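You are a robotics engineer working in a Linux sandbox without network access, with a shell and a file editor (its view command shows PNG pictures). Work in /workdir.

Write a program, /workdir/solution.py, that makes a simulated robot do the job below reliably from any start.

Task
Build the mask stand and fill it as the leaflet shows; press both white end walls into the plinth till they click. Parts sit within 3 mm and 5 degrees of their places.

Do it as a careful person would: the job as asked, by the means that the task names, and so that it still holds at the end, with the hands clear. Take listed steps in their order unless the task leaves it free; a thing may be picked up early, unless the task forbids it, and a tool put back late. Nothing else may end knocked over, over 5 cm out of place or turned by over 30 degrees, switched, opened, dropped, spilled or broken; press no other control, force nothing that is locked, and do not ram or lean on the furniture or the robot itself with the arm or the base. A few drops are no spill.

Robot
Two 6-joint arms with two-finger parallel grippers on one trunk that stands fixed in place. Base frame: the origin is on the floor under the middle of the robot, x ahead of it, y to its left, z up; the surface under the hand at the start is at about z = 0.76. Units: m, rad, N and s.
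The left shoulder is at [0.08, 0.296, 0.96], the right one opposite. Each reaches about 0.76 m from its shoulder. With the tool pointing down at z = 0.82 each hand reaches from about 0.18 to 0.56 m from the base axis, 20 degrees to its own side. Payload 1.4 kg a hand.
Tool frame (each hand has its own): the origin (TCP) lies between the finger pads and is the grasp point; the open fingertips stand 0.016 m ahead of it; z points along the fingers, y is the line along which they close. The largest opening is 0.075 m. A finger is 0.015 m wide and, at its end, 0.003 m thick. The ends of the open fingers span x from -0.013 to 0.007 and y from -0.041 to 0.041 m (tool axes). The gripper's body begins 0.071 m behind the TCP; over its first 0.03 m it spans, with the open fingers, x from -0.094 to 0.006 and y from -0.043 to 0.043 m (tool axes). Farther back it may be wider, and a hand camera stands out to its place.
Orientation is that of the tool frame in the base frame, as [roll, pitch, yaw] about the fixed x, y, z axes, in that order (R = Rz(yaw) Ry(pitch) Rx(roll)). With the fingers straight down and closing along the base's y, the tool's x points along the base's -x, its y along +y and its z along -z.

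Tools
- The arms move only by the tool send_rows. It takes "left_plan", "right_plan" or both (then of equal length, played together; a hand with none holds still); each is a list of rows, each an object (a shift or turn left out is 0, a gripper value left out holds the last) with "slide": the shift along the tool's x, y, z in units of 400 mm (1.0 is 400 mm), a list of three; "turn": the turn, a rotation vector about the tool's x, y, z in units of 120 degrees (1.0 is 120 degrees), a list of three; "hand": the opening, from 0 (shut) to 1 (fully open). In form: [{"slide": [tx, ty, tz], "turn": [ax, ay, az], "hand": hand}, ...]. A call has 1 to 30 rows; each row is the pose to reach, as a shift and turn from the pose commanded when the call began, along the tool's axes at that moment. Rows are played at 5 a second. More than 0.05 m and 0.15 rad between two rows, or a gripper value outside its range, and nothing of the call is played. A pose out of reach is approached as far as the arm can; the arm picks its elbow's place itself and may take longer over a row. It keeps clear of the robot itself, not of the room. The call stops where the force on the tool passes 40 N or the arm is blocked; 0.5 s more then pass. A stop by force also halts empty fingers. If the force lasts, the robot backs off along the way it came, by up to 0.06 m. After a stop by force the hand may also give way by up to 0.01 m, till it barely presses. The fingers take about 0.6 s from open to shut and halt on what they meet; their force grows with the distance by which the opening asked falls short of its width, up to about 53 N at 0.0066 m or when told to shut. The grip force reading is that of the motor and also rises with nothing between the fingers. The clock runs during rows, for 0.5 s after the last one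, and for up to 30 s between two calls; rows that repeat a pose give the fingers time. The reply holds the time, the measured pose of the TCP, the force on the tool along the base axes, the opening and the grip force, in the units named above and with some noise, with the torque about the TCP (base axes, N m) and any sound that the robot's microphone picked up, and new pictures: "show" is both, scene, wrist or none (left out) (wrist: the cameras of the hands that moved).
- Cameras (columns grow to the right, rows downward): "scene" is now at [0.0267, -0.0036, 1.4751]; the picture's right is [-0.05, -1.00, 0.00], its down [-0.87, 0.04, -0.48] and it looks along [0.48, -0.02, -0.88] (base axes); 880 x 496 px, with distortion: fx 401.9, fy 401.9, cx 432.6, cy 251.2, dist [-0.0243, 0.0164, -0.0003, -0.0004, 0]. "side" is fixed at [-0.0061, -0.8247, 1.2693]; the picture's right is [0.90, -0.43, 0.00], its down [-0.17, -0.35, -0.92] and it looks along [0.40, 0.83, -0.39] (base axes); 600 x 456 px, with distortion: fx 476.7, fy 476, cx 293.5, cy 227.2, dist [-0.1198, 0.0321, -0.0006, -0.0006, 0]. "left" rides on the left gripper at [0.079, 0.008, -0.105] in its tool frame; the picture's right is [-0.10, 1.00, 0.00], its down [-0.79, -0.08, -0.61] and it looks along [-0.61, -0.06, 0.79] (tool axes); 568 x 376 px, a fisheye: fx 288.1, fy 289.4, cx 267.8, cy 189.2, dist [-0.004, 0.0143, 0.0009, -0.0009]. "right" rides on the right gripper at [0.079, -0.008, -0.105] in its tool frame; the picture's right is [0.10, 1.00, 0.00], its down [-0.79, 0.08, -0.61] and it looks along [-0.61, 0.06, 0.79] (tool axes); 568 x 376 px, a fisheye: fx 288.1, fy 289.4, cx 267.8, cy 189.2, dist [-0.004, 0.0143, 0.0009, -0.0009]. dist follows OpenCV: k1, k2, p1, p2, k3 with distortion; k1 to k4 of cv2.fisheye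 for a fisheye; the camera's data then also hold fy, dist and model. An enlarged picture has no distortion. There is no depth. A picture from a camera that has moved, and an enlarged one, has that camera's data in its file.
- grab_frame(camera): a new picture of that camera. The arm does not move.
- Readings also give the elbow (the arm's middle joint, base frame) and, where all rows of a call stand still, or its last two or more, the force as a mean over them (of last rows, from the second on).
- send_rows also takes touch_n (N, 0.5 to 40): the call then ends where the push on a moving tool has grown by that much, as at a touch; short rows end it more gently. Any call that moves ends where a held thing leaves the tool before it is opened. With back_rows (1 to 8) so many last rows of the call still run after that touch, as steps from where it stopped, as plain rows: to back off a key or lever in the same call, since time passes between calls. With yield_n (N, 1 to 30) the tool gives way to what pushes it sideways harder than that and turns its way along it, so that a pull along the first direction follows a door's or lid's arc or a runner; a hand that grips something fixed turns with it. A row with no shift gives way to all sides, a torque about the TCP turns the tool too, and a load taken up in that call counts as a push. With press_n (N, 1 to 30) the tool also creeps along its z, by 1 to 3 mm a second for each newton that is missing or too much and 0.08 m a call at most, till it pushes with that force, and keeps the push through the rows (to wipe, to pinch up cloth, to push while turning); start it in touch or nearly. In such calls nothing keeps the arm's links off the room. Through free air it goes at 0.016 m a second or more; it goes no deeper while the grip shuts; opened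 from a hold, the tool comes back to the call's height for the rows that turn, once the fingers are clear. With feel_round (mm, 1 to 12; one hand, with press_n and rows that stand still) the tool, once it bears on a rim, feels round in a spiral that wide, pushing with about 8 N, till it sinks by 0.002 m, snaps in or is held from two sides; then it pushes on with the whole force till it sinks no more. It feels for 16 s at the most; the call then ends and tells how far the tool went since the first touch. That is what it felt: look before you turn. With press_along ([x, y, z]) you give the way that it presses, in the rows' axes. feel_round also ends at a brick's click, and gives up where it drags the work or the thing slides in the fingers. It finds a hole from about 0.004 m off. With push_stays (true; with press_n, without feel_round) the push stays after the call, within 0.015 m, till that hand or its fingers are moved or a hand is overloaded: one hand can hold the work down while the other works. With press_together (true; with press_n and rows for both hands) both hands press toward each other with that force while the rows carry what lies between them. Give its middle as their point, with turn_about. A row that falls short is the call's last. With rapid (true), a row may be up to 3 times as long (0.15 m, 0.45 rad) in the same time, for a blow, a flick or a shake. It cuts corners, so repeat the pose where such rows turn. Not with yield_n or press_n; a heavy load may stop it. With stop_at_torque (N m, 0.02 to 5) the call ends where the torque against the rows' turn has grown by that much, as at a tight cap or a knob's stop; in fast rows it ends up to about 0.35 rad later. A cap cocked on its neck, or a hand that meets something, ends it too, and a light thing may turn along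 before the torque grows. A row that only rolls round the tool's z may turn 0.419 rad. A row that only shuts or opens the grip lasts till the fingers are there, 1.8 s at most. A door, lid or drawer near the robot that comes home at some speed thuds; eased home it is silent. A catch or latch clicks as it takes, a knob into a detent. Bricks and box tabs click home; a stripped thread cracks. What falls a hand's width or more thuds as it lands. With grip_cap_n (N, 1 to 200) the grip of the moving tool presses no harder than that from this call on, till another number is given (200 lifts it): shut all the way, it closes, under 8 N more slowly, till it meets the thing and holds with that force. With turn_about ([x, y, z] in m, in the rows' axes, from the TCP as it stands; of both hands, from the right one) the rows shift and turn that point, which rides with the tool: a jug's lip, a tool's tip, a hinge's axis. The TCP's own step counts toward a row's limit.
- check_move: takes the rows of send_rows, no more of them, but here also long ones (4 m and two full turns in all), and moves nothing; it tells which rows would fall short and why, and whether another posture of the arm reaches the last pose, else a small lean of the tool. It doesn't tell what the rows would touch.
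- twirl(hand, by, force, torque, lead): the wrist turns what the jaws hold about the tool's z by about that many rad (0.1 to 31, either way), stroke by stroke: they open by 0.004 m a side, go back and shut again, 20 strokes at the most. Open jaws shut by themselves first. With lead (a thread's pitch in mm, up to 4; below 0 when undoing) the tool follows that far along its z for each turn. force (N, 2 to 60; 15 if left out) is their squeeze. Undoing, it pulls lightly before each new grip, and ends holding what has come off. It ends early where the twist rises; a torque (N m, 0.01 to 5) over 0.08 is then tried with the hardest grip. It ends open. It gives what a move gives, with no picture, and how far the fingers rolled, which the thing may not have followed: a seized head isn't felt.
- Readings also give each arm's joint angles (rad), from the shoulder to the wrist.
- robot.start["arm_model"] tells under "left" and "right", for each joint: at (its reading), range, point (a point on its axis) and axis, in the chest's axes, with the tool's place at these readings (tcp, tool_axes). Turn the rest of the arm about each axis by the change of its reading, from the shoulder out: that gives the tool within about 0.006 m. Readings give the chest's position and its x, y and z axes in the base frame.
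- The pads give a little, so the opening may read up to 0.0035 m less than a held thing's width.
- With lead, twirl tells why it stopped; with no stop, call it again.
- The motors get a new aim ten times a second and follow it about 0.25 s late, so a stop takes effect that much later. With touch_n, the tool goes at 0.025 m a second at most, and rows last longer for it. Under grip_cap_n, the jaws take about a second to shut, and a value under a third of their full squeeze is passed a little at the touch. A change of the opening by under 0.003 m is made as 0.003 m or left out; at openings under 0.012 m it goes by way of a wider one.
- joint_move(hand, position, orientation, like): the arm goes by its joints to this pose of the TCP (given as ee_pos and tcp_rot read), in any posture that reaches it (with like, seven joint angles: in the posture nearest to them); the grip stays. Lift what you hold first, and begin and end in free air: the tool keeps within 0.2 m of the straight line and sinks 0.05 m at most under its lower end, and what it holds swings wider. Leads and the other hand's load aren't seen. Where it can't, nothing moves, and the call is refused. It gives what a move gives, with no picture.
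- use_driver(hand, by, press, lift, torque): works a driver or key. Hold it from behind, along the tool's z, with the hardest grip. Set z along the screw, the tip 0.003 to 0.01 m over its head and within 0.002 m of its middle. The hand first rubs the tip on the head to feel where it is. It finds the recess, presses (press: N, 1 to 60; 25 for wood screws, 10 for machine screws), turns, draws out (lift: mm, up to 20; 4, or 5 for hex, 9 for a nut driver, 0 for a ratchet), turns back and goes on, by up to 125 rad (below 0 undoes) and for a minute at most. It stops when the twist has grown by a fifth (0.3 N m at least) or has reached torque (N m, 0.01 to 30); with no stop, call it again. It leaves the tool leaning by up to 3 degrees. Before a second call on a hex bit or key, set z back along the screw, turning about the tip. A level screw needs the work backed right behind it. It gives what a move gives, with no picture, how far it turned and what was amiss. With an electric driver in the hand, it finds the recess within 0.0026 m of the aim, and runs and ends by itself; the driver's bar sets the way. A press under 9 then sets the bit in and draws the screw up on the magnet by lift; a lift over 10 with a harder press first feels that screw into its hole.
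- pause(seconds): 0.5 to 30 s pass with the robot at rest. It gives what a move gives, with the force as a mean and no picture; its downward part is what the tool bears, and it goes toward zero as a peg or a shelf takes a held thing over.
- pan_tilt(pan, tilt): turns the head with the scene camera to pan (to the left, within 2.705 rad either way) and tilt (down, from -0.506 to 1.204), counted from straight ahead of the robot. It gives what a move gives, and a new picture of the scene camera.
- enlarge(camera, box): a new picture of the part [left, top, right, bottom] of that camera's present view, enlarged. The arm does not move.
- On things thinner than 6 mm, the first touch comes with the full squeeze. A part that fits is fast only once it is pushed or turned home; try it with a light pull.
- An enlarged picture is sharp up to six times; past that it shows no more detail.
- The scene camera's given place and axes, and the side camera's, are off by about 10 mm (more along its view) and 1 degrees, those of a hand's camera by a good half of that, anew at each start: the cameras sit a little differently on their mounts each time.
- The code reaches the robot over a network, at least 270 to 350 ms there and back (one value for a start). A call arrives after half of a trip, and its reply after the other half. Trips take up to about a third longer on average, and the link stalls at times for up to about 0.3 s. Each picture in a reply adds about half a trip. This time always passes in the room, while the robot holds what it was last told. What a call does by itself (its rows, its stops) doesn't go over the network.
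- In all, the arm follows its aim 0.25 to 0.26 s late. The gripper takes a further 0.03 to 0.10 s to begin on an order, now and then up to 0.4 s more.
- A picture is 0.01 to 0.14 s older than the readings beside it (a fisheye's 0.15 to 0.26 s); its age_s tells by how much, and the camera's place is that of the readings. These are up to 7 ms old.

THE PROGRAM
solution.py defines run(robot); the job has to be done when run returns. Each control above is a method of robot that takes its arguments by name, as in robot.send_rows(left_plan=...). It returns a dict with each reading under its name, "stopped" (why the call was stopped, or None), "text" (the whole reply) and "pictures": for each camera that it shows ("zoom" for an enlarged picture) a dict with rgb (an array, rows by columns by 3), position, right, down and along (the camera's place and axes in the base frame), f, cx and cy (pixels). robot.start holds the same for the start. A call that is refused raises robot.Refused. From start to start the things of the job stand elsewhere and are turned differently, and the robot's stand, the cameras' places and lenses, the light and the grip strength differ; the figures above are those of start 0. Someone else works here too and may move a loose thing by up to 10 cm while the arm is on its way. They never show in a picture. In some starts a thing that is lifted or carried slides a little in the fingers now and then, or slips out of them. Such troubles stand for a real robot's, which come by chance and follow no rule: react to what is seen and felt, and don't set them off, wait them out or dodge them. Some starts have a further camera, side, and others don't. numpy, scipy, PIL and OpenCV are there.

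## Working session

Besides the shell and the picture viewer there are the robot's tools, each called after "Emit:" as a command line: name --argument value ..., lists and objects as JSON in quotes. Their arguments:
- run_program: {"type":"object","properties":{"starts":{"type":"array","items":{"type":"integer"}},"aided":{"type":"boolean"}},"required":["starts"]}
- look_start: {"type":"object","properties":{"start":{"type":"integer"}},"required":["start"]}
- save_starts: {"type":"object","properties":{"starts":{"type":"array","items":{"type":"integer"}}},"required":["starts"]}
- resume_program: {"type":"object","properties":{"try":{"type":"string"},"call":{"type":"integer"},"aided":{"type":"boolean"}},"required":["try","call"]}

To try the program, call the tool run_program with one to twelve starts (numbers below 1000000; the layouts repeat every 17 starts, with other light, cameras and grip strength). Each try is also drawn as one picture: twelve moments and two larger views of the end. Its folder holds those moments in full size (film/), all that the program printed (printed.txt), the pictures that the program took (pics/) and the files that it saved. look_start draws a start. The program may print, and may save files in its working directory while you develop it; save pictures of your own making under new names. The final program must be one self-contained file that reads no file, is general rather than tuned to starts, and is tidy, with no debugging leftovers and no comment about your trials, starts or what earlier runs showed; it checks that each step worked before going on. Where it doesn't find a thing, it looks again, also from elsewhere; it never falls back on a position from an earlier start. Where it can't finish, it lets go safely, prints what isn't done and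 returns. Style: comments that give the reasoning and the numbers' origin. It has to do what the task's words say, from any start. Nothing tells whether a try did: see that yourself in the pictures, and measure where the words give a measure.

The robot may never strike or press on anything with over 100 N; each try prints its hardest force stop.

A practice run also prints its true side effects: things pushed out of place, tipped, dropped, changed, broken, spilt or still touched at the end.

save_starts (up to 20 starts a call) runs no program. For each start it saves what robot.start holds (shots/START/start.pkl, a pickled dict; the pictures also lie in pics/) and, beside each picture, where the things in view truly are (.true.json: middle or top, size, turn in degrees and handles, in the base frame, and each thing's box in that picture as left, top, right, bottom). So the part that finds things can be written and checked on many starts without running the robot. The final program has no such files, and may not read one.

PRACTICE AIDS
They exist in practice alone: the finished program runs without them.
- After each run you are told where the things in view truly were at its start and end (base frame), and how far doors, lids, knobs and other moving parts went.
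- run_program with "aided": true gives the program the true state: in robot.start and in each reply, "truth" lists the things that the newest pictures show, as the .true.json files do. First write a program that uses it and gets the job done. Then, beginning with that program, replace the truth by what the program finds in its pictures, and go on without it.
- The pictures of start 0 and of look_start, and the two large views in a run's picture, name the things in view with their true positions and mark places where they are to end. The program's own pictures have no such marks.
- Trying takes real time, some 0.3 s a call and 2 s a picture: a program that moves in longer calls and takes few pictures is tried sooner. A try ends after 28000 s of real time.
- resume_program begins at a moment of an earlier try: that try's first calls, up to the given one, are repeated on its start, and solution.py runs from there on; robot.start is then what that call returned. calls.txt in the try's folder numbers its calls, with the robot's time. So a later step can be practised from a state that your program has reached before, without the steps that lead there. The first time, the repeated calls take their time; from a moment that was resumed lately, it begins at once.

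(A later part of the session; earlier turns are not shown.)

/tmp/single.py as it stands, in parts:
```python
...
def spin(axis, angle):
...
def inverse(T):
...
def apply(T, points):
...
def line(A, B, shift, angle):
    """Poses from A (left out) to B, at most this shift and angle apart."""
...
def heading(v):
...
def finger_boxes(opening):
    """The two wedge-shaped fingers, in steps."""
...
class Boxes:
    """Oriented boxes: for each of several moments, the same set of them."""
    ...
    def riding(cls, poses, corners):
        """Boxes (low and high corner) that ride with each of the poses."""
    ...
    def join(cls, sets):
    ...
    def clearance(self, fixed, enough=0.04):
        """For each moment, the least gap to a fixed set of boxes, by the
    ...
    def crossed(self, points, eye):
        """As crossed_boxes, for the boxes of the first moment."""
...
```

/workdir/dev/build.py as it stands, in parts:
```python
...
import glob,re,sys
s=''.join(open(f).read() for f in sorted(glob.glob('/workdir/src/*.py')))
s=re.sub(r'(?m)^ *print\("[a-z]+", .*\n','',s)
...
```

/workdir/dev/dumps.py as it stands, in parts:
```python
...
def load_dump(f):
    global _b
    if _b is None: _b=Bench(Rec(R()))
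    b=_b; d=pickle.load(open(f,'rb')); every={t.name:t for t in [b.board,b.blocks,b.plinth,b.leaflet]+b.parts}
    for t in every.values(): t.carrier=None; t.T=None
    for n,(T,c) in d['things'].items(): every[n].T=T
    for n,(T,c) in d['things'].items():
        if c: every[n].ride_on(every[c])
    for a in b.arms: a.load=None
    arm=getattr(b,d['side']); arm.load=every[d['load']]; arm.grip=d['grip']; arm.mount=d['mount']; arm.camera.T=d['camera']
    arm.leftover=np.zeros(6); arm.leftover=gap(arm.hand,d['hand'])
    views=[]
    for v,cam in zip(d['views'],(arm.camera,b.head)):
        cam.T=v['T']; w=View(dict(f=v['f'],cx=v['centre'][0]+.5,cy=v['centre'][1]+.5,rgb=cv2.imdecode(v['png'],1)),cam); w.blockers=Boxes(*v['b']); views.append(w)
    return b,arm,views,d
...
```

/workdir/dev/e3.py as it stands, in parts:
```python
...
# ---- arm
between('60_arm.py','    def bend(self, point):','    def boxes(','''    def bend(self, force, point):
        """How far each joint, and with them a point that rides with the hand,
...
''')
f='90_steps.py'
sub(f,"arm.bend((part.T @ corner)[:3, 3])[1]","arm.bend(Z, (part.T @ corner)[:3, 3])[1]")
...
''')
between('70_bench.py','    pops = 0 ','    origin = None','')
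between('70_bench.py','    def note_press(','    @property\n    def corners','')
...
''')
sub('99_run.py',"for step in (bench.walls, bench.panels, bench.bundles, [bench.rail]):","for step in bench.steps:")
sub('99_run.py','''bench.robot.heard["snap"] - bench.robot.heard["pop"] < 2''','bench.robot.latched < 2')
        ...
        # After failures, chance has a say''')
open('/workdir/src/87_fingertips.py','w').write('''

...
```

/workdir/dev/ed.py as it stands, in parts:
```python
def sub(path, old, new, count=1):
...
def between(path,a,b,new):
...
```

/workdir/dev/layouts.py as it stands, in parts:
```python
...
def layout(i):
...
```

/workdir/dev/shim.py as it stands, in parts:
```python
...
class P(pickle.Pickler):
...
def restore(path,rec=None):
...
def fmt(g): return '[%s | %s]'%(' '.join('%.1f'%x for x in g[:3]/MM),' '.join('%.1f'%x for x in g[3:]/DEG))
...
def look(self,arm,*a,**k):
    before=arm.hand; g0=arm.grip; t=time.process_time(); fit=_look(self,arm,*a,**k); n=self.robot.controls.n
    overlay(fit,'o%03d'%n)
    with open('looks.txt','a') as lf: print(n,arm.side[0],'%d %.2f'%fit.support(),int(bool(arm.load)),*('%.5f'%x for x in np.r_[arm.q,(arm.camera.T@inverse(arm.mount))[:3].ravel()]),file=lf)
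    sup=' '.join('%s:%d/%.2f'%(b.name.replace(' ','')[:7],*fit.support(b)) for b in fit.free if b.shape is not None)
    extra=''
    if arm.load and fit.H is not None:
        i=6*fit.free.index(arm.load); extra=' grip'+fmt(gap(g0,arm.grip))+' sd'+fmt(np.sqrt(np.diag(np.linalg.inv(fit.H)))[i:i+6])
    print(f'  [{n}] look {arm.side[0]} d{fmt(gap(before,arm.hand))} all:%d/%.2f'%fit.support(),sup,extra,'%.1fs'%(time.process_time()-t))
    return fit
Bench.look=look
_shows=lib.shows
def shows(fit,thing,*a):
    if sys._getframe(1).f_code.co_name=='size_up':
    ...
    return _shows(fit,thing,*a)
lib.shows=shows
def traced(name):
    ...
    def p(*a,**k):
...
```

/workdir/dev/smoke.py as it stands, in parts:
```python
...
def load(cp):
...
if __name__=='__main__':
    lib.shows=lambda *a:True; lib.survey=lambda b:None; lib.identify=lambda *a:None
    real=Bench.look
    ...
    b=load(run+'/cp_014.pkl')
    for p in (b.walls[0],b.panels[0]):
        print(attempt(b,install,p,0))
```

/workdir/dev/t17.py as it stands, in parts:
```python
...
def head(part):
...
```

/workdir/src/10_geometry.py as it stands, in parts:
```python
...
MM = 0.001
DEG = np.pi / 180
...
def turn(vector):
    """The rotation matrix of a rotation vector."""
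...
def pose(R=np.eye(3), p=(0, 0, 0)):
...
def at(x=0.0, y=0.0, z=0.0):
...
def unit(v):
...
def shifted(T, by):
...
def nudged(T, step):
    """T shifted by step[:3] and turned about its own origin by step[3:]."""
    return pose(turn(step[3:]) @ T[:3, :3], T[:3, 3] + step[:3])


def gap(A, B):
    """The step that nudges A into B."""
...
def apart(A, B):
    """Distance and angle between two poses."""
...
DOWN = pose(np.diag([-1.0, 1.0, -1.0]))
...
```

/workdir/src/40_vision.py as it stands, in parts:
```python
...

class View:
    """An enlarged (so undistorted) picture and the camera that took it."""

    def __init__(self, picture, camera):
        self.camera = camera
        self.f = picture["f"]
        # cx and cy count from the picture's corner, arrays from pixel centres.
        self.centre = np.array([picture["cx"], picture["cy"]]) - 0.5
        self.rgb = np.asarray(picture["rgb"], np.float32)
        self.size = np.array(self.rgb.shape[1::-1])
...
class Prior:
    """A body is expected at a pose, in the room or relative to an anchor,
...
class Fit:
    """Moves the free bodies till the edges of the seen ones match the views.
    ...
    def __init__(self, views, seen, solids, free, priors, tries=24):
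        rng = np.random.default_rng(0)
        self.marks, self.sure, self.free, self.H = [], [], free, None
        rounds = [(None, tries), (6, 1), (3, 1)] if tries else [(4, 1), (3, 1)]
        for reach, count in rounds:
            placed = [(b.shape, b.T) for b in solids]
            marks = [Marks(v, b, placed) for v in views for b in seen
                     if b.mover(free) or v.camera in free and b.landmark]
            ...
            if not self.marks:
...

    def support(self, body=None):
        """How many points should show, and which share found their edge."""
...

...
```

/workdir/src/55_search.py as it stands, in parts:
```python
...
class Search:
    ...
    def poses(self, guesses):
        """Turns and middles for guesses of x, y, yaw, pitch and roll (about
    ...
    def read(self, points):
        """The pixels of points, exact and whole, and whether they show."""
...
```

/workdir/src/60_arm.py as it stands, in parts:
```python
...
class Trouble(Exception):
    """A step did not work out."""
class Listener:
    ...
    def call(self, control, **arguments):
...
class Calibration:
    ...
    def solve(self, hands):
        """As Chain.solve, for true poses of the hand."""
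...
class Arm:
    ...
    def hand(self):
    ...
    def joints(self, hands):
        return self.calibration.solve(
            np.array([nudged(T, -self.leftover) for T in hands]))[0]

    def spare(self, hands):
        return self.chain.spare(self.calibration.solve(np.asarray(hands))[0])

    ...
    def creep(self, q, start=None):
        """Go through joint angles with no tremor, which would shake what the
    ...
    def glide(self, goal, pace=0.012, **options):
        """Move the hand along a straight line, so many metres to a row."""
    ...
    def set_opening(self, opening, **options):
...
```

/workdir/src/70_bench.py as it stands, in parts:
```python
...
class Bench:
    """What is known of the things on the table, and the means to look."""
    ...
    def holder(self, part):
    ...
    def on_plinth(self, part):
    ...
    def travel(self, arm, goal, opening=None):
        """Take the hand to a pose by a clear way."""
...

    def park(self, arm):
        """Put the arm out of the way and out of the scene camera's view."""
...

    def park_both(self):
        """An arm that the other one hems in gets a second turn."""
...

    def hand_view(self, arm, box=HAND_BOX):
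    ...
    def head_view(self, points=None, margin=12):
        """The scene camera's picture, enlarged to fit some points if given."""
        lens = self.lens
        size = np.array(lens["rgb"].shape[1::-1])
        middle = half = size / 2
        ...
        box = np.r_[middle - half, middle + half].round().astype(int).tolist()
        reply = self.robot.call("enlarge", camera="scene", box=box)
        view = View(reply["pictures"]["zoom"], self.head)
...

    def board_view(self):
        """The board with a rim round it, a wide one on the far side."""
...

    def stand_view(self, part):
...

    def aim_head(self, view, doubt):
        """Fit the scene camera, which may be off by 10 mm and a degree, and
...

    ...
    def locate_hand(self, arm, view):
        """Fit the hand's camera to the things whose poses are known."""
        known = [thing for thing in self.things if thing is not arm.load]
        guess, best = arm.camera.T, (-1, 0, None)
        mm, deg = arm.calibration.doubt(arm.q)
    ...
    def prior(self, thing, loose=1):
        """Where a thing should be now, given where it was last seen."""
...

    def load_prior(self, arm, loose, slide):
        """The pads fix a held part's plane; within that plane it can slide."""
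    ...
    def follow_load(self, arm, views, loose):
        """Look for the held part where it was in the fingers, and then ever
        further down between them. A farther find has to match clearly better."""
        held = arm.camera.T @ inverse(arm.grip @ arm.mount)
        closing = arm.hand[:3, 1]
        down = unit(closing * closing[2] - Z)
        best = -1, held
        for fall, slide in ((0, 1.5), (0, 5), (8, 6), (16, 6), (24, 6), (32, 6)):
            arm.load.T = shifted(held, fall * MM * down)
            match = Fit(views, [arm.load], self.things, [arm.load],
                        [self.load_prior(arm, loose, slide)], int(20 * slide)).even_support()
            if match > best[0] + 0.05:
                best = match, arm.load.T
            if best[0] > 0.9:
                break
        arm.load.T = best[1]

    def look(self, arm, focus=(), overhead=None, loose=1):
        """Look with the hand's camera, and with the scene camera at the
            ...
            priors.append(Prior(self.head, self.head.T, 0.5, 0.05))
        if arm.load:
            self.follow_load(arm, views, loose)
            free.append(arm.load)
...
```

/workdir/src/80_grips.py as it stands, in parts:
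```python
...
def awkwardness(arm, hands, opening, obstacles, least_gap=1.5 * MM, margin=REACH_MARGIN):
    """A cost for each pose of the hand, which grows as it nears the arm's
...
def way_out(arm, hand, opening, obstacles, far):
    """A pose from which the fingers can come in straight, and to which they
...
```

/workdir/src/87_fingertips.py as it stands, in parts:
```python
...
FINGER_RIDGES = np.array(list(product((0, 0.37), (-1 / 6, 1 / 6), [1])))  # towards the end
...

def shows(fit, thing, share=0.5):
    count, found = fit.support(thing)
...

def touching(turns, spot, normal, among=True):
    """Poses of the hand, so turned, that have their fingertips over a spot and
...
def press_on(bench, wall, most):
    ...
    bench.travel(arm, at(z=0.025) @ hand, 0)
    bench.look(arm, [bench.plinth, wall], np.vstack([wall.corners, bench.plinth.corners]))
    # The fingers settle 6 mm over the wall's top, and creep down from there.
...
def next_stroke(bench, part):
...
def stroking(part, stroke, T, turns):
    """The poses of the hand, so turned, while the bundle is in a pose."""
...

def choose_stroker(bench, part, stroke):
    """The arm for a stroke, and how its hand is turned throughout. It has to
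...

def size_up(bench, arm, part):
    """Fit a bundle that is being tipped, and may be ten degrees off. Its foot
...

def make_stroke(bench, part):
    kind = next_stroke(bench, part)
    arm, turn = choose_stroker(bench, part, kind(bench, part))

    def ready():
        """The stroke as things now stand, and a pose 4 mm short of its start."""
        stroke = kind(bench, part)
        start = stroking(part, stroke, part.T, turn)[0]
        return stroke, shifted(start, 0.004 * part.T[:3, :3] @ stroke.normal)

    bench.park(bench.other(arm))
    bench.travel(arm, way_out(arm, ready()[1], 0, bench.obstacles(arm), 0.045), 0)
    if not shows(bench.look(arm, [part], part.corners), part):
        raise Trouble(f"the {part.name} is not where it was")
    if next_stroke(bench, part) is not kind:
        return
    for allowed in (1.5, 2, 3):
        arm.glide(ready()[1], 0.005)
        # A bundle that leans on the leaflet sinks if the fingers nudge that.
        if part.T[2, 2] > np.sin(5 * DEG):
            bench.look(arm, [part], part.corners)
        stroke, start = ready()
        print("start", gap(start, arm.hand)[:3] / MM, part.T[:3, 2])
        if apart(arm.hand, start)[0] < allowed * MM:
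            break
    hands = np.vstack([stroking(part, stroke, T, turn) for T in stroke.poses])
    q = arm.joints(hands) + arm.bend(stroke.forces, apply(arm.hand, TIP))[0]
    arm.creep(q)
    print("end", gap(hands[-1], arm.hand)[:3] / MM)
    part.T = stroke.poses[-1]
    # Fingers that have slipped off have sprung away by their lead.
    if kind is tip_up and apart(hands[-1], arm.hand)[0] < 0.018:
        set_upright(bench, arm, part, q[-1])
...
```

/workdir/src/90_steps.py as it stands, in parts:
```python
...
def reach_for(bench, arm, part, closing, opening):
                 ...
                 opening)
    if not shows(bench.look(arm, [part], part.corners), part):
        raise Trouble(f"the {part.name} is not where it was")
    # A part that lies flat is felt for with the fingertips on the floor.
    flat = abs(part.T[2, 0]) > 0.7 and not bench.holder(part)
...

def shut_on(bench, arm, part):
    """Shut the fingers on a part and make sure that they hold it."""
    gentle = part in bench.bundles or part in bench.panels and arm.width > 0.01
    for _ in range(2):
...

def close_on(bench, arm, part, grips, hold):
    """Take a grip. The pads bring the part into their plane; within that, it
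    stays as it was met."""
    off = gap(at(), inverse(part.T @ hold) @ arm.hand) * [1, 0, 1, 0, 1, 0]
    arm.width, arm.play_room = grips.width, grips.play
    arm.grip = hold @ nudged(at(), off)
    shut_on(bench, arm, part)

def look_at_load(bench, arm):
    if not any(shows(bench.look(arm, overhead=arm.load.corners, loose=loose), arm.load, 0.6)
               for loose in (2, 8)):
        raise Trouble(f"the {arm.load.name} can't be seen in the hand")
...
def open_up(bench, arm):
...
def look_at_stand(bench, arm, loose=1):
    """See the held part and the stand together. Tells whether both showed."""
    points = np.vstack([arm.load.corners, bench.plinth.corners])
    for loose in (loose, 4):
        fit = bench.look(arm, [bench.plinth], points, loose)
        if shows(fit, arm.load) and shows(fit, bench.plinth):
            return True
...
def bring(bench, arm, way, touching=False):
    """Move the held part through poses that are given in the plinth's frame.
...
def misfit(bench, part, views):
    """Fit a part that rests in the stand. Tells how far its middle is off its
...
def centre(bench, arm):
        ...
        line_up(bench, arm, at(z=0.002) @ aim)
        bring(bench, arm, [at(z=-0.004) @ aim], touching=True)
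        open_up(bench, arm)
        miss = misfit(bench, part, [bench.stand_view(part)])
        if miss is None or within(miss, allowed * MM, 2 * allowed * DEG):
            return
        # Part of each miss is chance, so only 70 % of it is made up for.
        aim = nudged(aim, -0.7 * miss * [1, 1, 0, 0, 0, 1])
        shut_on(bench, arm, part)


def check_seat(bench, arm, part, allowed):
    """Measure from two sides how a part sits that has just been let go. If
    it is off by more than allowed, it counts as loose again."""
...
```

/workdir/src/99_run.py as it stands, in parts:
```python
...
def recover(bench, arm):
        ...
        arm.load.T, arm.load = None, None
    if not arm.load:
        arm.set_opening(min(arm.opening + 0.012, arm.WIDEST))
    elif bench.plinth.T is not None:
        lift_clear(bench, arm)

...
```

```bash
cd /workdir/dev; cat t56.out; cat > t68.py <<'E'
from shim import *
b=restore('/workdir/runs/054_start160/cp_019.pkl'); arm=b.left
print(arm.chain.limits.T)
Ls=[layouts.layout(i) for i in range(17)]
print(np.array([L['plinth'][:2,3] for L in Ls]).T)
lens=b.robot.start['pictures']['left']; print({k:v for k,v in lens.items() if k!='rgb'})
P=np.array(list(product((-.064,.064),(-.116,0,.116),(0,.08,.17))))
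for side,arm in ((1,b.left),(-1,b.right)):
  pts=np.vstack([apply(L['plinth'],P) for L in Ls]); res=[]
  for x,y,z,yaw,tilt,roll in product((.27,.32,.37),(.47,),(1.03,),range(-60,11,10),(25,35,45,55),range(-60,61,20)):
    H=at(x,side*y,z)@spin(Z,side*yaw*DEG)@spin(Y,-tilt*DEG)@spin(Z,side*roll*DEG)@DOWN
    sp=arm.spare(H[None])[0]
    if sp<.2: continue
    C=H@arm.given_mount; l=apply(inverse(C),pts); r=np.linalg.norm(l[:,:2],axis=1); th=np.arctan2(r,l[:,2]); px=288*th[:,None]*l[:,:2]/r[:,None]+[268,189]
    ok=((px>[15,10])&(px<[553,366])).all(1)&(Boxes.riding(H,np.vstack([finger_boxes(.02),HAND_BODY])).crossed(pts,C[:3,3])==0)
    res.append((round(ok.mean(),2),round(-np.percentile(th,90)/DEG),round(sp,2),x,y,z,yaw,tilt,roll,C[:3,3]))
  for r in sorted(res,key=lambda r:(-r[0],-r[1]))[:12]: print(r)
E
python3 t68.py
```

```text
multiprocessing.pool.RemoteTraceback: 
"""
Traceback (most recent call last):
  File "/workdir/dev/t56.py", line 23, in one
    o.append(('WRONG %s %.0f '%(p.name,e/MM) if e>.012 else '')+'%.0f'%ms[0]+'_'*(p.T[2,2]<.7))
                                                                             ~~~^^~~~~~~~~~~~~
TypeError: can't multiply sequence by non-int of type 'numpy.bool'
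"""

The above exception was the direct cause of the following exception:

Traceback (most recent call last):
  File "/workdir/dev/t56.py", line 31, in <module>
    for x in Pool(2).imap(one,list(ds.values())):
             ~~~~~~~~~~~~^^^^^^^^^^^^^^^^^^^^^^^
TypeError: can't multiply sequence by non-int of type 'numpy.bool'
[[-2.58 -1.54  0.03 -1.54  0.03 -2.06]
 [ 3.02  2.06  3.05  1.54  3.11  2.06]]
[[ 0.33  0.38  0.42  0.38  0.47  0.38  0.42  0.33  0.42  0.42  0.42  0.47  0.38  0.33  0.33  0.47  0.33]
 [-0.03 -0.03  0.02  0.02  0.02 -0.03 -0.03 -0.03 -0.08 -0.13 -0.08 -0.08 -0.03  0.02 -0.03  0.07  0.07]]
{'position': array([0.22, 0.26, 1.1 ]), 'right': array([ 0.1 ,  0.99, -0.01]), 'down': array([ 0.79, -0.07,  0.61]), 'along': array([ 0.61, -0.07, -0.79]), 'f': 288.1, 'cx': 267.8, 'cy': 189.2, 'fy': 289.4, 'dist': array([-0.  ,  0.01,  0.  , -0.  ]), 'model': 'fisheye', 'age_s': 0.215}
(np.float64(1.0), -40, np.float64(0.22), 0.37, 0.47, 1.03, -40, 55, -20, array([0.29, 0.58, 1.03]))
(np.float64(1.0), -41, np.float64(0.27), 0.32, 0.47, 1.03, -30, 45, -20, array([0.23, 0.56, 1.05]))
(np.float64(1.0), -44, np.float64(0.27), 0.27, 0.47, 1.03, -20, 45, -20, array([0.16, 0.54, 1.05]))
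(np.float64(1.0), -44, np.float64(0.35), 0.27, 0.47, 1.03, -10, 55, -40, array([0.16, 0.55, 1.04]))
(np.float64(1.0), -44, np.float64(0.3), 0.32, 0.47, 1.03, -30, 55, -20, array([0.23, 0.56, 1.03]))
(np.float64(1.0), -45, np.float64(0.39), 0.37, 0.47, 1.03, -30, 45, -20, array([0.28, 0.56, 1.05]))
(np.float64(1.0), -46, np.float64(0.28), 0.27, 0.47, 1.03, -20, 55, -20, array([0.16, 0.55, 1.03]))
(np.float64(1.0), -49, np.float64(0.44), 0.32, 0.47, 1.03, -20, 45, -20, array([0.21, 0.54, 1.05]))
(np.float64(0.99), -41, np.float64(0.32), 0.32, 0.47, 1.03, -20, 55, -40, array([0.23, 0.56, 1.04]))
(np.float64(0.99), -45, np.float64(0.35), 0.32, 0.47, 1.03, -20, 35, -20, array([0.22, 0.54, 1.08]))
(np.float64(0.99), -46, np.float64(0.52), 0.37, 0.47, 1.03, -20, 55, -40, array([0.28, 0.56, 1.04]))
(np.float64(0.99), -48, np.float64(0.21), 0.32, 0.47, 1.03, -30, 35, 0, array([0.22, 0.54, 1.07]))
(np.float64(1.0), -46, np.float64(0.42), 0.37, 0.47, 1.03, -30, 45, -20, array([ 0.28, -0.56,  1.05]))
(np.float64(1.0), -46, np.float64(0.4), 0.37, 0.47, 1.03, -20, 55, -40, array([ 0.28, -0.56,  1.04]))
(np.float64(1.0), -48, np.float64(0.36), 0.27, 0.47, 1.03, -10, 35, -20, array([ 0.16, -0.53,  1.07]))
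(np.float64(1.0), -48, np.float64(0.25), 0.32, 0.47, 1.03, -30, 35, 0, array([ 0.22, -0.54,  1.07]))
(np.float64(1.0), -48, np.float64(0.22), 0.37, 0.47, 1.03, -40, 45, 0, array([ 0.28, -0.56,  1.05]))
(np.float64(1.0), -48, np.float64(0.45), 0.37, 0.47, 1.03, -30, 55, -20, array([ 0.28, -0.56,  1.03]))
(np.float64(1.0), -49, np.float64(0.46), 0.32, 0.47, 1.03, -20, 45, -20, array([ 0.21, -0.55,  1.05]))
(np.float64(1.0), -49, np.float64(0.49), 0.32, 0.47, 1.03, -10, 55, -40, array([ 0.21, -0.55,  1.04]))
(np.float64(1.0), -51, np.float64(0.25), 0.27, 0.47, 1.03, -20, 35, 0, array([ 0.16, -0.52,  1.07]))
(np.float64(1.0), -51, np.float64(0.43), 0.27, 0.47, 1.03, -10, 45, -20, array([ 0.15, -0.53,  1.05]))
(np.float64(1.0), -51, np.float64(0.28), 0.32, 0.47, 1.03, -30, 45, 0, array([ 0.21, -0.54,  1.05]))
(np.float64(1.0), -51, np.float64(0.52), 0.32, 0.47, 1.03, -20, 55, -20, array([ 0.21, -0.55,  1.03]))
```

```bash
cd /workdir/dev; sed -i "s/'_'\*(p.T\[2,2\]<.7)/'_'*int(p.T[2,2]<.7)/" t56.py; nohup python3 t56.py > t56.out 2>&1 &
cd /workdir/dev; cat > t69.py <<'E'
from shim import *
bs=[restore(sorted(glob.glob(f+'cp_*'))[0]) for f in sorted(glob.glob('/workdir/runs/05[34]*/')) if glob.glob(f+'cp_*')]
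for x,z,yaw,tilt in ((.35,1.03,-25,45),(.35,1.1,-25,45),(.35,1.06,-25,45),(.32,1.03,-25,45),(.32,1.1,-20,45)):
    sp=[a.spare((at(x,s*.47,z)@spin(Z,s*yaw*DEG)@spin(Y,-tilt*DEG)@spin(Z,-s*20*DEG)@DOWN)[None])[0] for b in bs for a,s in zip(b.arms,(1,-1))]
    print(x,z,yaw,np.percentile(sp,[0,50,100]))
E
python3 t69.py
```

```text
0.35 1.03 -25 [0.39 0.48 0.54]
0.35 1.1 -25 [0.1  0.19 0.26]
0.35 1.06 -25 [0.27 0.36 0.42]
0.32 1.03 -25 [0.33 0.39 0.48]
0.32 1.1 -20 [0.12 0.2  0.28]
```

```bash
cd /workdir/runs/054_start160/pics; for f in 013_zoom 014_zoom 022_zoom; do cat $f.json | tr -d ' \n'; echo; python3 -c "
from PIL import Image; print(Image.open('$f.png').size)"; done; grep -l '"f"' /workdir/runs/053_start138/pics/0[0-4]*zoom.json | head -20 | while read f; do python3 -c "
import json;d=json.load(open('$f'));print(round(d['f']),round(d['cx']),round(d['cy']),end=' | ')"; done
```

```text
{"position":[0.1828,0.2045,1.0429],"right":[0.7694,0.6382,0.03],"down":[0.3205,-0.4262,0.846],"along":[0.5526,-0.6411,-0.5325],"f":414.9,"cx":278.6,"cy":454.1,"age_s":0.227}
(568, 568)
{"position":[0.1828,0.2045,1.0429],"right":[0.7693,0.6382,0.03],"down":[0.3205,-0.4262,0.846],"along":[0.5526,-0.6411,-0.5325],"f":414.9,"cx":278.6,"cy":454.1,"age_s":0.219}
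(568, 568)
{"position":[0.1689,-0.2402,1.0425],"right":[-0.7193,0.6937,-0.0369],"down":[0.3489,0.4067,0.8444],"along":[0.6008,0.5944,-0.5345],"f":414.9,"cx":278.6,"cy":454.1,"age_s":0.222}
(568, 568)
341 433 252 | 542 326 248 | 415 279 454 | 415 279 454 | 415 279 454 | 415 279 454 | 540 326 249 | 415 279 454 | 281 279 373 | 540 326 249 | 415 279 454 | 1703 -519 -24 | 415 279 454 | 415 279 454 | 1651 -519 -4 | 415 279 454 | 
```

```bash
cd /workdir/runs/054_start160; awk '$1>=418 && $1<=462 && $2~/^[lr]$/ && $3~/^[fc]/ || /^seat blue b/' log.txt | sed -e 's/q \[.*sag \[[^]]*\]//' | cut -c1-150 | head -60; grep -n "^41[89] \|^42[0-9] " log.txt | head -3 | cut -c1-250
```

```text
418 l f  [0.6 -0.6 -0.9 | 0.0 -0.1 0.0] foot [363.7 -24.4 793.6 | 0.0 0.0 0.0]
419 l f  [1.2 0.7 -0.4 | 0.1 -0.1 0.0] foot [364.4 -23.0 794.2 | 0.0 0.0 0.0]
420 l f  [0.5 0.8 0.4 | 0.1 0.0 0.1] foot [363.5 -22.9 795.0 | 0.0 0.0 0.0]
421 l f  [-0.9 -0.4 -0.1 | -0.1 0.1 0.1] foot [361.9 -24.4 794.4 | 0.0 0.0 0.0]
422 l f  [0.4 -0.8 0.7 | -0.1 -0.2 -0.0] foot [363.8 -24.8 795.3 | 0.0 0.0 0.0]
423 l c  [1.0 -1.7 4.8 | -0.4 -0.4 0.1] foot [364.6 -26.3 793.4 | 0.0 0.0 0.0]
seat blue bundle 98 0.91 [ 1.12 -3.56  0.13  0.06  0.07 -0.25]
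428 l f  [0.2 -0.8 0.2 | -0.0 0.1 0.0] foot [362.2 -22.1 794.7 | 0.0 0.0 0.0]
429 l f  [-0.2 -0.3 -0.5 | 0.1 -0.0 0.1] foot [362.0 -21.5 794.1 | 0.0 0.0 0.0]
430 l c  [1.4 -0.9 4.9 | -0.3 -0.3 0.1] foot [364.0 -22.7 793.5 | 0.0 0.0 0.0]
seat blue bundle 95 0.83 [-1.21 -1.9   0.13  0.05  0.01 -0.3 ]
435 l f  [1.2 -0.6 1.1 | -0.3 -0.2 -0.3] foot [364.6 -21.0 795.7 | 0.0 0.0 0.0]
436 l f  [-0.5 -0.9 0.5 | 0.0 -0.1 0.0] foot [362.6 -20.8 795.1 | 0.0 0.0 0.0]
437 l f  [-1.0 0.3 0.1 | 0.0 0.1 -0.0] foot [361.8 -19.6 794.7 | 0.0 0.0 0.0]
438 l f  [0.7 0.8 -0.6 | 0.2 0.0 0.1] foot [363.7 -18.8 794.0 | 0.0 0.0 0.0]
439 l c  [1.3 0.1 4.2 | -0.1 -0.2 0.2] foot [364.6 -20.0 792.7 | 0.0 0.0 0.0]
seat blue bundle 79 0.91 [ 0.16  3.59 -0.02 -0.01  0.   -0.09]
444 l f  [-1.4 -0.3 -0.1 | -0.1 0.1 -0.1] foot [361.7 -22.7 794.1 | 0.0 0.0 0.0]
445 l f  [0.6 0.2 -0.3 | 0.1 -0.0 0.0] foot [364.0 -21.8 794.0 | 0.0 0.0 0.0]
446 l f  [0.1 0.1 0.5 | -0.0 0.0 -0.1] foot [363.3 -22.1 794.8 | 0.0 0.0 0.0]
447 l c  [0.8 -0.7 4.4 | -0.3 -0.3 -0.0] foot [364.5 -23.4 792.7 | 0.0 0.0 0.0]
seat blue bundle 100 0.92 [ 0.48  2.35  0.23 -0.11  0.08 -0.25]
452 l f  [0.7 0.2 -1.1 | 0.1 -0.2 0.2] foot [363.8 -23.5 793.3 | 0.0 0.0 0.0]
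453 l f  [0.3 0.7 0.7 | 0.0 -0.0 0.3] foot [363.2 -23.1 795.1 | 0.0 0.0 0.0]
454 l f  [-0.7 0.7 0.1 | 0.0 0.2 -0.2] foot [362.0 -23.1 794.4 | 0.0 0.0 0.0]
455 l f  [-0.2 0.2 -0.0 | -0.0 -0.0 -0.1] foot [362.8 -23.7 794.4 | 0.0 0.0 0.0]
456 l c  [0.8 -1.4 4.8 | -0.5 -0.3 0.1] foot [364.1 -26.1 793.2 | 0.0 0.0 0.0]
seat blue bundle 101 0.87 [-0.4  -1.81  0.17  0.02  0.04  0.02]
461 l f  [0.7 -0.8 0.2 | -0.0 -0.0 0.0] foot [363.9 -23.4 794.5 | 0.0 0.0 0.0]
462 l f  [-0.2 -0.4 0.1 | 0.1 -0.0 0.0] foot [363.0 -22.8 794.4 | 0.0 0.0 0.0]
seat blue bundle 100 0.90 [-0.64  2.58  0.12 -0.15  0.02 -0.22]
seat blue bundle 332 0.92 [-1.51  3.34 -0.79  0.01 -0.04  0.75]
seat blue bundle 104 0.88 [ 0.76  1.18 -0.38  0.05 -0.03 -0.08]
seat blue bundle 102 0.81 [-0.91 -2.15 -0.27  0.32  0.    0.32]
seat blue bundle 102 0.84 [-1.39 -1.94 -0.21  0.25  0.01  0.07]
seat blue bundle 102 0.89 [ 0.54  1.29 -0.42  0.05 -0.07 -0.24]
seat blue bundle 104 0.86 [ 0.41  0.92 -0.41  0.07 -0.02 -0.05]
seat blue bundle 359 0.88 [-0.08  1.31 -0.67  0.18  0.4   0.11]
468:418 l f q [ 0.77  0.48  1.65  0.63  1.18 -0.73] move [  8 -16  38 -42   9  19] err [ 0  4 -2 -2  1  0] sag [-1 -4 -8  0 -3 -1] [0.6 -0.6 -0.9 | 0.0 -0.1 0.0] foot [363.7 -24.4 793.6 | 0.0 0.0 0.0]
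469:419 l f q [ 0.77  0.48  1.65  0.63  1.18 -0.73] move [ 0 -4  2  2 -1  0] err [-3  2 -2  1  0 -3] sag [ 0 -5 -7  0 -3  1] [1.2 0.7 -0.4 | 0.1 -0.1 0.0] foot [364.4 -23.0 794.2 | 0.0 0.0 0.0]
470:420 l f q [ 0.77  0.48  1.65  0.64  1.18 -0.73] move [ 3 -2  2 -1  0  3] err [-2  0 -3  5  1  0] sag [ 1 -5 -6 -2 -3  1] [0.5 0.8 0.4 | 0.1 0.0 0.1] foot [363.5 -22.9 795.0 | 0.0 0.0 0.0]
```

```bash
cd /workdir/dev; python3 - <<'E'
from ed import *
# geometry: nudged for stacks
sub('10_geometry.py','''    """T shifted by step[:3] and turned about its own origin by step[3:]."""
    return pose(turn(step[3:]) @ T[:3, :3], T[:3, 3] + step[:3])
''','''    """Poses shifted by step[:3] and turned about their origins by step[3:]."""
    T = np.array(T)
    T[..., :3, :3] = turn(step[3:]) @ T[..., :3, :3]
    T[..., :3, 3] += step[:3]
    return T
''')
sub('60_arm.py','''        return self.calibration.solve(
            np.array([nudged(T, -self.leftover) for T in hands]))[0]
''','''        return self.calibration.solve(nudged(hands, -self.leftover))[0]
''')
sub('60_arm.py','self.chain.spare(self.calibration.solve(np.asarray(hands))[0])','self.chain.spare(self.joints(hands))')
# vision
sub('40_vision.py','''class View:
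''','''def framing(lens, T, points, margin):
    """The box that holds some points, and so many pixels round them, in the
    picture of a camera at a pose. It is at least a sixth of the picture."""
    size = shape = np.array(lens["rgb"].shape[1::-1])
    local = apply(inverse(T), points)
    radius = np.arctan2(np.linalg.norm(local[:, :2], axis=1), local[:, 2])
    if lens.get("model") == "fisheye":
        shape = size.min()  # its enlargements are square
    else:
        radius = np.tan(radius) * (1 + lens["dist"][0] * np.tan(radius) ** 2)
    pixels = lens["f"] * radius[:, None] * unit(local[:, :2]) + [lens["cx"], lens["cy"]]
    span = np.ptp(pixels, axis=0) + 2 * margin
    half = shape * np.clip(max(span / shape), 1 / 6, 1) / 2
    middle = np.clip((pixels.max(0) + pixels.min(0)) / 2, half, size - half)
    return np.r_[middle - half, middle + half].round().astype(int).tolist()


class View:
''')
between('40_vision.py','    def support(self',None,'''    def support(self, body=None, view=None):
        """How many points should show, and which share found their edge."""
        sure = [s for m, s in zip(self.marks, self.sure)
                if body in (None, m.body) and view in (None, m.view)]
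        found = np.concatenate(sure + [[]]) > 0.4
        return len(found), found.sum() / max(len(found), 1)

    def shows(self, body, least=0.5):
        """Whether enough of a body's edges are found, and no view denies it."""
        count, share = self.support(body)
        each = [self.support(body, view) for view in self.views]
        return count >= 25 and share >= least and all(n < 60 or s > 0.3 for n, s in each)

    def agreement(self):
        """The mean of the views' shares. One with few points is undecided."""
        each = [self.support(view=view) for view in self.views]
        return np.mean([(n * share + 20) / (n + 40) for n, share in each])
''')
sub('40_vision.py','''        self.marks, self.sure, self.free, self.H = [], [], free, None
''','''        self.views, self.marks, self.sure, self.free, self.H = views, [], [], free, None
''')
between('70_bench.py','    def park(self','    def park_both','''    def home(self, arm):
        """A pose out of the way and out of the scene camera's view, from which
        the hand's camera looks across the board."""
        side = 1 if arm is self.left else -1
        return (at(0.35, side * 0.47, 1.09 if arm.load else 1.03) @ spin(Z, -side * 25 * DEG)
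                @ spin(Y, -45 * DEG) @ spin(Z, -side * 20 * DEG) @ DOWN)

    def parked(self, arm):
        return apart(arm.hand, self.home(arm))[0] < 0.05

    def park(self, arm):
        if not self.parked(arm):
            self.travel(arm, self.home(arm))

''')
between('70_bench.py','''        lens = self.lens
''','''        reply = self.robot.call("enlarge", camera="scene"''','''        box = ([0, 0, *self.lens["rgb"].shape[1::-1]] if points is None
               else framing(self.lens, self.head.T, points, margin))
''')
sub('70_bench.py','''    def board_view(self):''','''    def side_views(self, arm, points):
        """The other hand's view of some points, if it is parked and can tell
        where it is. It sees a wall's face, of which the rest see only the edge."""
        other = self.other(arm)
        if not self.parked(other):
            return []
        view = self.hand_view(other, framing(self.robot.start["pictures"][other.side],
                                             other.hand @ other.mount, points, 15))
        return [view] if self.locate_hand(other, view) else []

    def board_view(self):''')
sub('70_bench.py','if thing is not arm.load]\n        guess','if not self.holder(thing)]\n        guess')
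between('70_bench.py','''        """Look for the held part where it was''','    def look(self','''        """Look for the held part where it was in the fingers, and then ever
        further off between them. A farther find has to match clearly better."""
        held = arm.camera.T @ inverse(arm.grip @ arm.mount)
        closing = arm.hand[:3, 1]
        down = unit(closing * closing[2] - Z)
        best = -1, held
        for fall, slide in ((0, 1), (0, 4), (8, 5), (16, 5), (24, 5), (32, 5), (-12, 6)):
            arm.load.T = shifted(held, fall * MM * down)
            match = Fit(views, [arm.load], self.things, [arm.load],
                        [self.load_prior(arm, loose, slide)], 20 * slide).agreement()
            if match > best[0] + 0.05:
                best = match, arm.load.T
            if best[0] > 0.83:
                break
        arm.load.T = best[1]

''')
between('70_bench.py','    def look(self','''        if arm.load:
            self.follow_load''','''    def look(self, arm, focus=(), points=None, loose=1):
        """Look with the hand's camera, and with the others at the points
        given; update the hand, its load and the things in focus."""
        views = [self.hand_view(arm)]
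        if not self.locate_hand(arm, views[0]):
            arm.camera.T = arm.hand @ arm.mount
        if points is not None:
            views.append(self.head_view(points))
            views += self.side_views(arm, points) if arm.load else []
        free = [view.camera for view in views] + list(focus)
        priors = self.camera_priors(views) + [self.prior(thing) for thing in focus]
''')
sub('70_bench.py','''    def load_prior(self''','''    def camera_priors(self, views):
        """The hands' cameras are less sure of their places than the head's."""
        return [Prior(view.camera, view.camera.T, *(
            (0.5, 0.05) if view.camera is self.head else (2, 0.5))) for view in views]

    def load_prior(self''')
between('87_fingertips.py','def shows(','def touching','')
import re,glob
for f in glob.glob('/workdir/src/*.py'):
    s=open(f).read(); t=re.sub(r'\bshows\(fit, ','fit.shows(',s); open(f,'w').write(t)
sub('87_fingertips.py','''    if not shows(bench.look(arm, [part], part.corners), part):
        raise Trouble(f"the {part.name} is not where it was")
''','''    bench.confirm(arm, part)
''')
sub('90_steps.py','''    if not shows(bench.look(arm, [part], part.corners), part):
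        raise Trouble(f"the {part.name} is not where it was")
''','''    bench.confirm(arm, part)
''')
sub('90_steps.py','''    if not any(shows(bench.look(arm, overhead=arm.load.corners, loose=loose), arm.load, 0.6)
''','''    if not any(bench.look(arm, [], arm.load.corners, loose).shows(arm.load, 0.6)
''')
s=open('/workdir/src/70_bench.py').read()
s+='''
    def confirm(self, arm, part):
        """Look at a part from near by. If it isn't there, it has been moved or
        mistaken, and has to be searched for anew."""
        expected = part.T
        if not self.look(arm, [part], part.corners).shows(part):
            if not self.holder(part) and not self.on_plinth(part):
                part.T, part.refuted = None, part.refuted + [expected]
            raise Trouble(f"the {part.name} is not where it was")
'''
open('/workdir/src/70_bench.py','w').write(s)
# regrip
between('90_steps.py','def shut_on(','''    gentle =''','''def shut_on(bench, arm, part, hold):
    """Shut the fingers on a part and make sure that they hold it. The pads
    bring it into their plane; within that, it stays as it was met."""
    off = gap(at(), inverse(part.T @ hold) @ arm.hand) * [1, 0, 1, 0, 1, 0]
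    arm.grip = hold @ nudged(at(), off)
''')
between('90_steps.py','def close_on(','def look_at_load','''def close_on(bench, arm, part, grips, hold):
    arm.width, arm.play_room = grips.width, grips.play
    shut_on(bench, arm, part, hold)


''')
sub('90_steps.py','''        bring(bench, arm, [at(z=-0.004) @ aim], touching=True)
        open_up(bench, arm)
        miss = misfit(bench, part, [bench.stand_view(part)])
''','''        bring(bench, arm, [at(z=-0.002) @ aim], touching=True)
        open_up(bench, arm)
        reckoned, points = part.T, np.vstack([part.corners, bench.plinth.corners])
        miss = misfit(bench, part, [bench.head_view(points)] + bench.side_views(arm, points))
''')
sub('90_steps.py','''        aim = nudged(aim, -0.7 * miss * [1, 1, 0, 0, 0, 1])
        shut_on(bench, arm, part)
''','''        aim, part.T = nudged(aim, -0.7 * miss * [1, 1, 0, 0, 0, 1]), reckoned
        shut_on(bench, arm, part, arm.grip)
''')
sub('99_run.py','''    if not arm.load:
        arm.set_opening(min(arm.opening + 0.012, arm.WIDEST))
    elif bench.plinth.T is not None:
''','''    if not arm.load and arm.opening > 2 * MM:
        arm.set_opening(min(arm.opening + 0.012, arm.WIDEST))
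    elif arm.load and bench.plinth.T is not None:
''')
E
grep -n "shows\|stand_view\|overhead" ../src/*.py; cat t56.out
```

```text
../src/35_parts.py:44:# The outline of the fully open fingers, as the hand's own camera shows it.
../src/40_vision.py:263:    def shows(self, body, least=0.5):
../src/55_search.py:29:        # The scene camera's error shows the more, the larger the thing is.
../src/60_arm.py:32:    The readings err by millimetres and degrees. The hand's camera shows the
../src/70_bench.py:172:    def stand_view(self, part):
../src/70_bench.py:298:        if not self.look(arm, [part], part.corners).shows(part):
../src/85_survey.py:95:            if share > 0.6 or count < 30 or fit.shows(thing, 0.6):
../src/87_fingertips.py:260:    return fit.shows(part, 0.65)
../src/90_steps.py:70:    if not any(bench.look(arm, [], arm.load.corners, loose).shows(arm.load, 0.6)
../src/90_steps.py:139:        if fit.shows(arm.load) and fit.shows(bench.plinth):
../src/90_steps.py:296:        if fit.shows(part, 0.6):
../src/90_steps.py:330:    miss = misfit(bench, part, [near, bench.stand_view(part)])
033_start35 L1 49 72 43 86 78 28 37 83 leaflet [ 241. -127.] -1 32s
032_start44 L10 43 79 30 44 48 29 63 63 leaflet [282. -86.] -1 31s
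039_start55 L4 42 73 37 63 53 25 29 63 leaflet [269.  15.] -1 31s
032_start59 L8 WRONG blue panel 22 37 81 40 86 79 36 43 85_ leaflet [281. -61.] 0 31s
```

```bash
cd /workdir/dev; python3 - <<'E'
from ed import *
between('40_vision.py','    def shows(self','    def agreement','''    def shows(self, body, least=0.5):
        count, share = self.support(body)
        return count >= 25 and share >= least

''')
between('70_bench.py','    def side_views(','    def board_view','''    def far_views(self, arm, points):
        """Views of some points by the scene camera and by the other hand's, if
        that is parked and can tell where it is. It sees the face of a wall
        over its slot, of which the other two see only the edge."""
        views, other = [self.head_view(points)], self.other(arm)
        if self.parked(other):
            view = self.hand_view(other, framing(self.robot.start["pictures"][other.side],
                                                 other.hand @ other.mount, points, 15))
            views += [view] if self.locate_hand(other, view) else []
        return views

''')
between('70_bench.py','    def stand_view(','    def aim_head','''    def with_plinth(self, part):
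        return np.vstack([part.corners, self.plinth.corners])

''')
sub('70_bench.py','''            views.append(self.head_view(points))
            views += self.side_views(arm, points) if arm.load else []
''','''            views += self.far_views(arm, points) if arm.load else [self.head_view(points)]
''')
sub('70_bench.py','''        if not self.look(arm, [part], part.corners).shows(part):
''','''        fit = self.look(arm, [part], part.corners)
        count, share = fit.support(part, fit.views[0])
        if not fit.shows(part) or count > 40 and share < 0.3:
''')
sub('90_steps.py','''        reckoned, points = part.T, np.vstack([part.corners, bench.plinth.corners])
        miss = misfit(bench, part, [bench.head_view(points)] + bench.side_views(arm, points))
''','''        reckoned = part.T
        miss = misfit(bench, part, bench.far_views(arm, bench.with_plinth(part)))
''')
sub('90_steps.py','[near, bench.stand_view(part)]','[near] + bench.far_views(arm, bench.with_plinth(part))')
sub('90_steps.py','"""Measure from two sides how','"""Measure from all sides how')
sub('90_steps.py','''    points = np.vstack([arm.load.corners, bench.plinth.corners])
    for loose in (loose, 4):
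        fit = bench.look(arm, [bench.plinth], points, loose)
''','''    for loose in (loose, 4):
        fit = bench.look(arm, [bench.plinth], bench.with_plinth(arm.load), loose)
''')
sub('87_fingertips.py','np.vstack([wall.corners, bench.plinth.corners])','bench.with_plinth(wall)')
# stroke start
between('87_fingertips.py','def choose_stroker(','def size_up','''def hand_turns(bench, part):
    """For each arm, ways to turn its hand that lean away from its shoulder."""
    return {arm: np.array([
        spin(Z, heading(part.T[:3, 3] - arm.chain.shoulder) + swing * DEG)
        @ spin(Y, -tilt * DEG) @ spin(Z, yaw * DEG) @ DOWN for swing, tilt, yaw in product(
            range(-45, 46, 15), range(0, 61, 3), range(-90, 91, 15))]) for arm in bench.arms}


def choose_stroker(bench, part, stroke, choices):
    """The arm for a stroke, and how its hand is turned throughout. It has to
    lean forward to reach, but fingers that overhang the bundle's upper edge at
    a slope near 40 degrees slide over it. They may brush the leaflet, which is
    light enough to give way."""
    found, first = [], stroke.poses[0]
    body = np.vstack([HAND_BODY, HAND_CAMERA])
    for arm, turns in choices.items():
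        obstacles = bench.obstacles(arm, [part], parked=True)
        firm = bench.obstacles(arm, [part, bench.leaflet], parked=True)
        ridges = FINGER_RIDGES @ (inverse(first) @ turns)[:, :3, :3].transpose(0, 2, 1)
        slope = np.arctan2(ridges @ stroke.normal, ridges @ X).max(1).clip(0)
        costs = (slope / (25 * DEG)) ** 4 + awkwardness(
            arm, stroking(part, stroke, first, turns) @ at(z=-0.04), 0, obstacles, -0.005)
        for T in stroke.poses[np.linspace(0, len(stroke.poses) - 1, 5).astype(int)]:
            can = np.isfinite(costs)
            if can.any():
                hands = stroking(part, stroke, T, turns[can])
                room = Boxes.riding(hands, body).clearance(Boxes.riding(T, part.shape.bounds))
                costs[can] += np.where(room > 0.006, (
                    awkwardness(arm, hands, 0, firm, -MM)
                    + awkwardness(arm, hands, 0, obstacles, -0.025) / 3) / 3, np.inf)
        found.append((costs.min(), arm, turns[costs.argmin()], slope[costs.argmin()]))
    cost, arm, turn, slope = min(found, key=lambda way: way[0])
    print("stroker", arm.side, "%.1f" % cost, turn[:3, 2], turn[:3, 0], "slope %.0f" % (slope / DEG))
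    if cost == np.inf:
        raise Trouble(f"no hand can get at the lying {part.name}")
    return arm, turn[None]


''')
between('87_fingertips.py','def make_stroke(','''    hands = np.vstack([stroking(part, stroke, T, turn)''','''def make_stroke(bench, part):
    kind = next_stroke(bench, part)
    arm, turn = choose_stroker(bench, part, kind(bench, part), hand_turns(bench, part))

    def short_of(far):
        """A pose 4 mm beside the stroke's start, or so far out from there."""
        stroke = kind(bench, part)
        start = shifted(stroking(part, stroke, part.T, turn)[0],
                        0.004 * part.T[:3, :3] @ stroke.normal)
        return way_out(arm, start, 0, bench.obstacles(arm), far)

    bench.park(bench.other(arm))
    bench.travel(arm, short_of(0.05), 0)
    bench.confirm(arm, part)
    if next_stroke(bench, part) is not kind:
        return
    # The tremor that settles the hand must not shake the leaflet, or a bundle
    # that leans on it sinks. So the hand settles 15 mm out and creeps from there.
    for allowed in (1.5, 2, 3):
        # The looks may show that the arm has less reach than its readings tell.
        hinge = unit(np.cross(part.T[:3, 3] - arm.chain.shoulder, Z))
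        turn = choose_stroker(bench, part, kind(bench, part), {arm: np.array(
            [spin(hinge, lean * DEG) @ turn[0] for lean in range(0, 10, 2)])})[1]
        arm.glide(short_of(0.015), 0.005)
        bench.look(arm, [part], part.corners)
        print("start", gap(short_of(0.015), arm.hand)[:3] / MM, part.T[:3, 2])
        if apart(arm.hand, short_of(0.015))[0] < allowed * MM:
            break
    arm.creep(arm.joints(line(arm.hand, short_of(0), 0.002, 0.01)))
    print("start", gap(short_of(0), arm.hand)[:3] / MM)
    stroke = kind(bench, part)
''')
s=open('shim.py').read()
s=s.replace('''_shows=lib.shows
def shows(fit,thing,*a):''','''_shows=Fit.shows
def shows(fit,thing,*a):''').replace('lib.shows=shows','Fit.shows=shows')
s=s.replace("print(f'  [{n}] look {arm.side[0]} d{fmt(gap(before,arm.hand))} all:%d/%.2f'%fit.support(),sup,extra,","sup+=' views '+' '.join('%d/%.2f'%fit.support(arm.load,v) for v in fit.views)\n    print(f'  [{n}] look {arm.side[0]} d{fmt(gap(before,arm.hand))} all:%d/%.2f'%fit.support(),sup,extra,")
open('shim.py','w').write(s)
s=open('dumps.py').read()
s=s.replace("zip(d['views'],(arm.camera,b.head))","zip(d['views'],(arm.camera,b.head,b.other(arm).camera))")
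open('dumps.py','w').write(s)
s=open('smoke.py').read()
s=s.replace("lib.shows=lambda *a:True;","Fit.shows=lambda *a:True; Bench.confirm=lambda s,a,p:s.look(a,[p],p.corners); Bench.locate_hand=lambda *a:True;")
s=s.replace("for p in (b.walls[0],b.panels[0]):","for p in (b.walls[0],b.panels[0],b.bundles[1]):")
open('smoke.py','w').write(s)
E
time python3 smoke.py 2>&1 | grep -v "\] look\|^[0-9]" | tail -40 | cut -c1-160; cat t56.out
```

```text
stroker left 6.0 [ 0.6  -0.37 -0.71] [ 0.34  0.92 -0.18] slope 31
lying [  3.13 124.92  -9.97   4.4  -25.06 -11.47] [0.93 0.   0.36]
stroker left 6.0 [ 0.6  -0.37 -0.71] [ 0.34  0.92 -0.18] slope 31
start [ 0.02 -0.04 -0.02] [ 0.93 -0.    0.36]
start [-1.97 -0.07 -5.95]
end [-25.01   4.58 -38.01]
None
plan left wall 3.1
drop 0
skid 0.31 6
dip [ 0.23 -2.07 12.32  0.23 -4.13 -9.05]
steer [ 0.01 -0.11 -0.08  0.01 -0.11 -0.08]
steer [-0.03 -0.07 -0.04 -0.02 -0.07 -0.04]
in [-0.03  1.43 -8.04 -0.02  1.43 -8.04]
stage 0 0.0 [-0.03 -0.09  2.96 -0.02 -0.09  2.96]
seat left wall 573 0.30 [ 0.88 -1.1  -3.06 -0.99  1.61  0.9 ]
None
plan blue panel 2.3
drop 0
dip [ 1.33 -0.46 -9.5   1.33 -0.46 -9.96]
in [ -1.75   0.55 -13.78  -1.74   0.54 -12.92]
stage 75 0.0 [ 0.94 -0.33 73.6   0.95 -0.33 73.28]
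stage 45 0.0 [ 0.02 -0.03 41.21  0.02 -0.03 41.26]
stage 13 0.0 [-0.62  0.18  8.17 -0.61  0.18  8.33]
stage 0 0.0 [-0.51  0.15 -4.88 -0.51  0.15 -4.76]
seat blue panel 203 0.11 [ 1.81 -0.02 -0.14 -1.53  0.55 -0.4 ]
trouble the blue panel does not sit in its place
the blue panel does not sit in its place
plan blue bundle 9.4
handover left [0.36 0.04 0.97] [-0.23  0.56  0.79] [ 0.  0. 88.]
drop 0
dip [ -0.53  -0.17 -10.9   -0.53  -0.17 -11.11]
in [ 0.67  0.42 -8.28  0.66  0.42 -8.01]
stage 77 0.0 [-0.07  0.07 76.18 -0.07  0.07 76.18]
stage 45 0.0 [ 0.57  0.39 42.93  0.57  0.39 43.15]
stage 12 0.0 [0.65 0.43 9.3  0.65 0.43 9.53]
stage 0 0.0 [ 0.17  0.17 -1.91  0.18  0.17 -1.84]
seat blue bundle 81 0.00 [ 0.   -0.41 -0.    0.    0.   -0.01]
seat blue bundle 262 0.06 [-0.62 -0.78  0.06 -0.13  0.01 -0.07]
None
033_start35 L1 49 72 43 86 78 28 37 83 leaflet [ 241. -127.] -1 32s
032_start44 L10 43 79 30 44 48 29 63 63 leaflet [282. -86.] -1 31s
039_start55 L4 42 73 37 63 53 25 29 63 leaflet [269.  15.] -1 31s
032_start59 L8 WRONG blue panel 22 37 81 40 86 79 36 43 85_ leaflet [281. -61.] 0 31s
039_start60 L9 WRONG blue panel 26 46 72 35 65 47 46 39 76 leaflet [250. -59.] 2 33s
039_start62 L11 43 78 31 56 49 38 31 67_ leaflet [254. -64.] 2 33s
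033_start57 L6 36 82 WRONG green panel 14 27 69 64 36 28 93 leaflet [261. -55.] -1 33s
039_start66 L15 19 63 25 86 76 48_ 48 56 leaflet [236. -45.] 2 32s
034_start17 L0 WRONG blue panel 23 49 72 WRONG green panel 16 32 66 46 27 51_ 67 leaflet [262. -13.] -1 31s
036_start22 L5 50 71 38 73 60 29 55_ 75 leaflet [249. -55.] -3 32s
038_start29 L12 47 74 39 62 60 40_ 28 79_ leaflet [278.  26.] -3 32s
038_start30 L13 WRONG blue panel 20 47 69 30 56 51 40 46_ 60 leaflet [249.  19.] -1 32s
038_start32 L15 WRONG blue panel 27 39 73 16 63 64 52_ 60 58 leaflet [240. -37.] 1 33s
036_start33 L16 29 46 29 61 54 41 60_ 98_ leaflet [257. -47.] -4 31s
real	1m41.016s
user	1m9.897s
sys	0m0.407s
```

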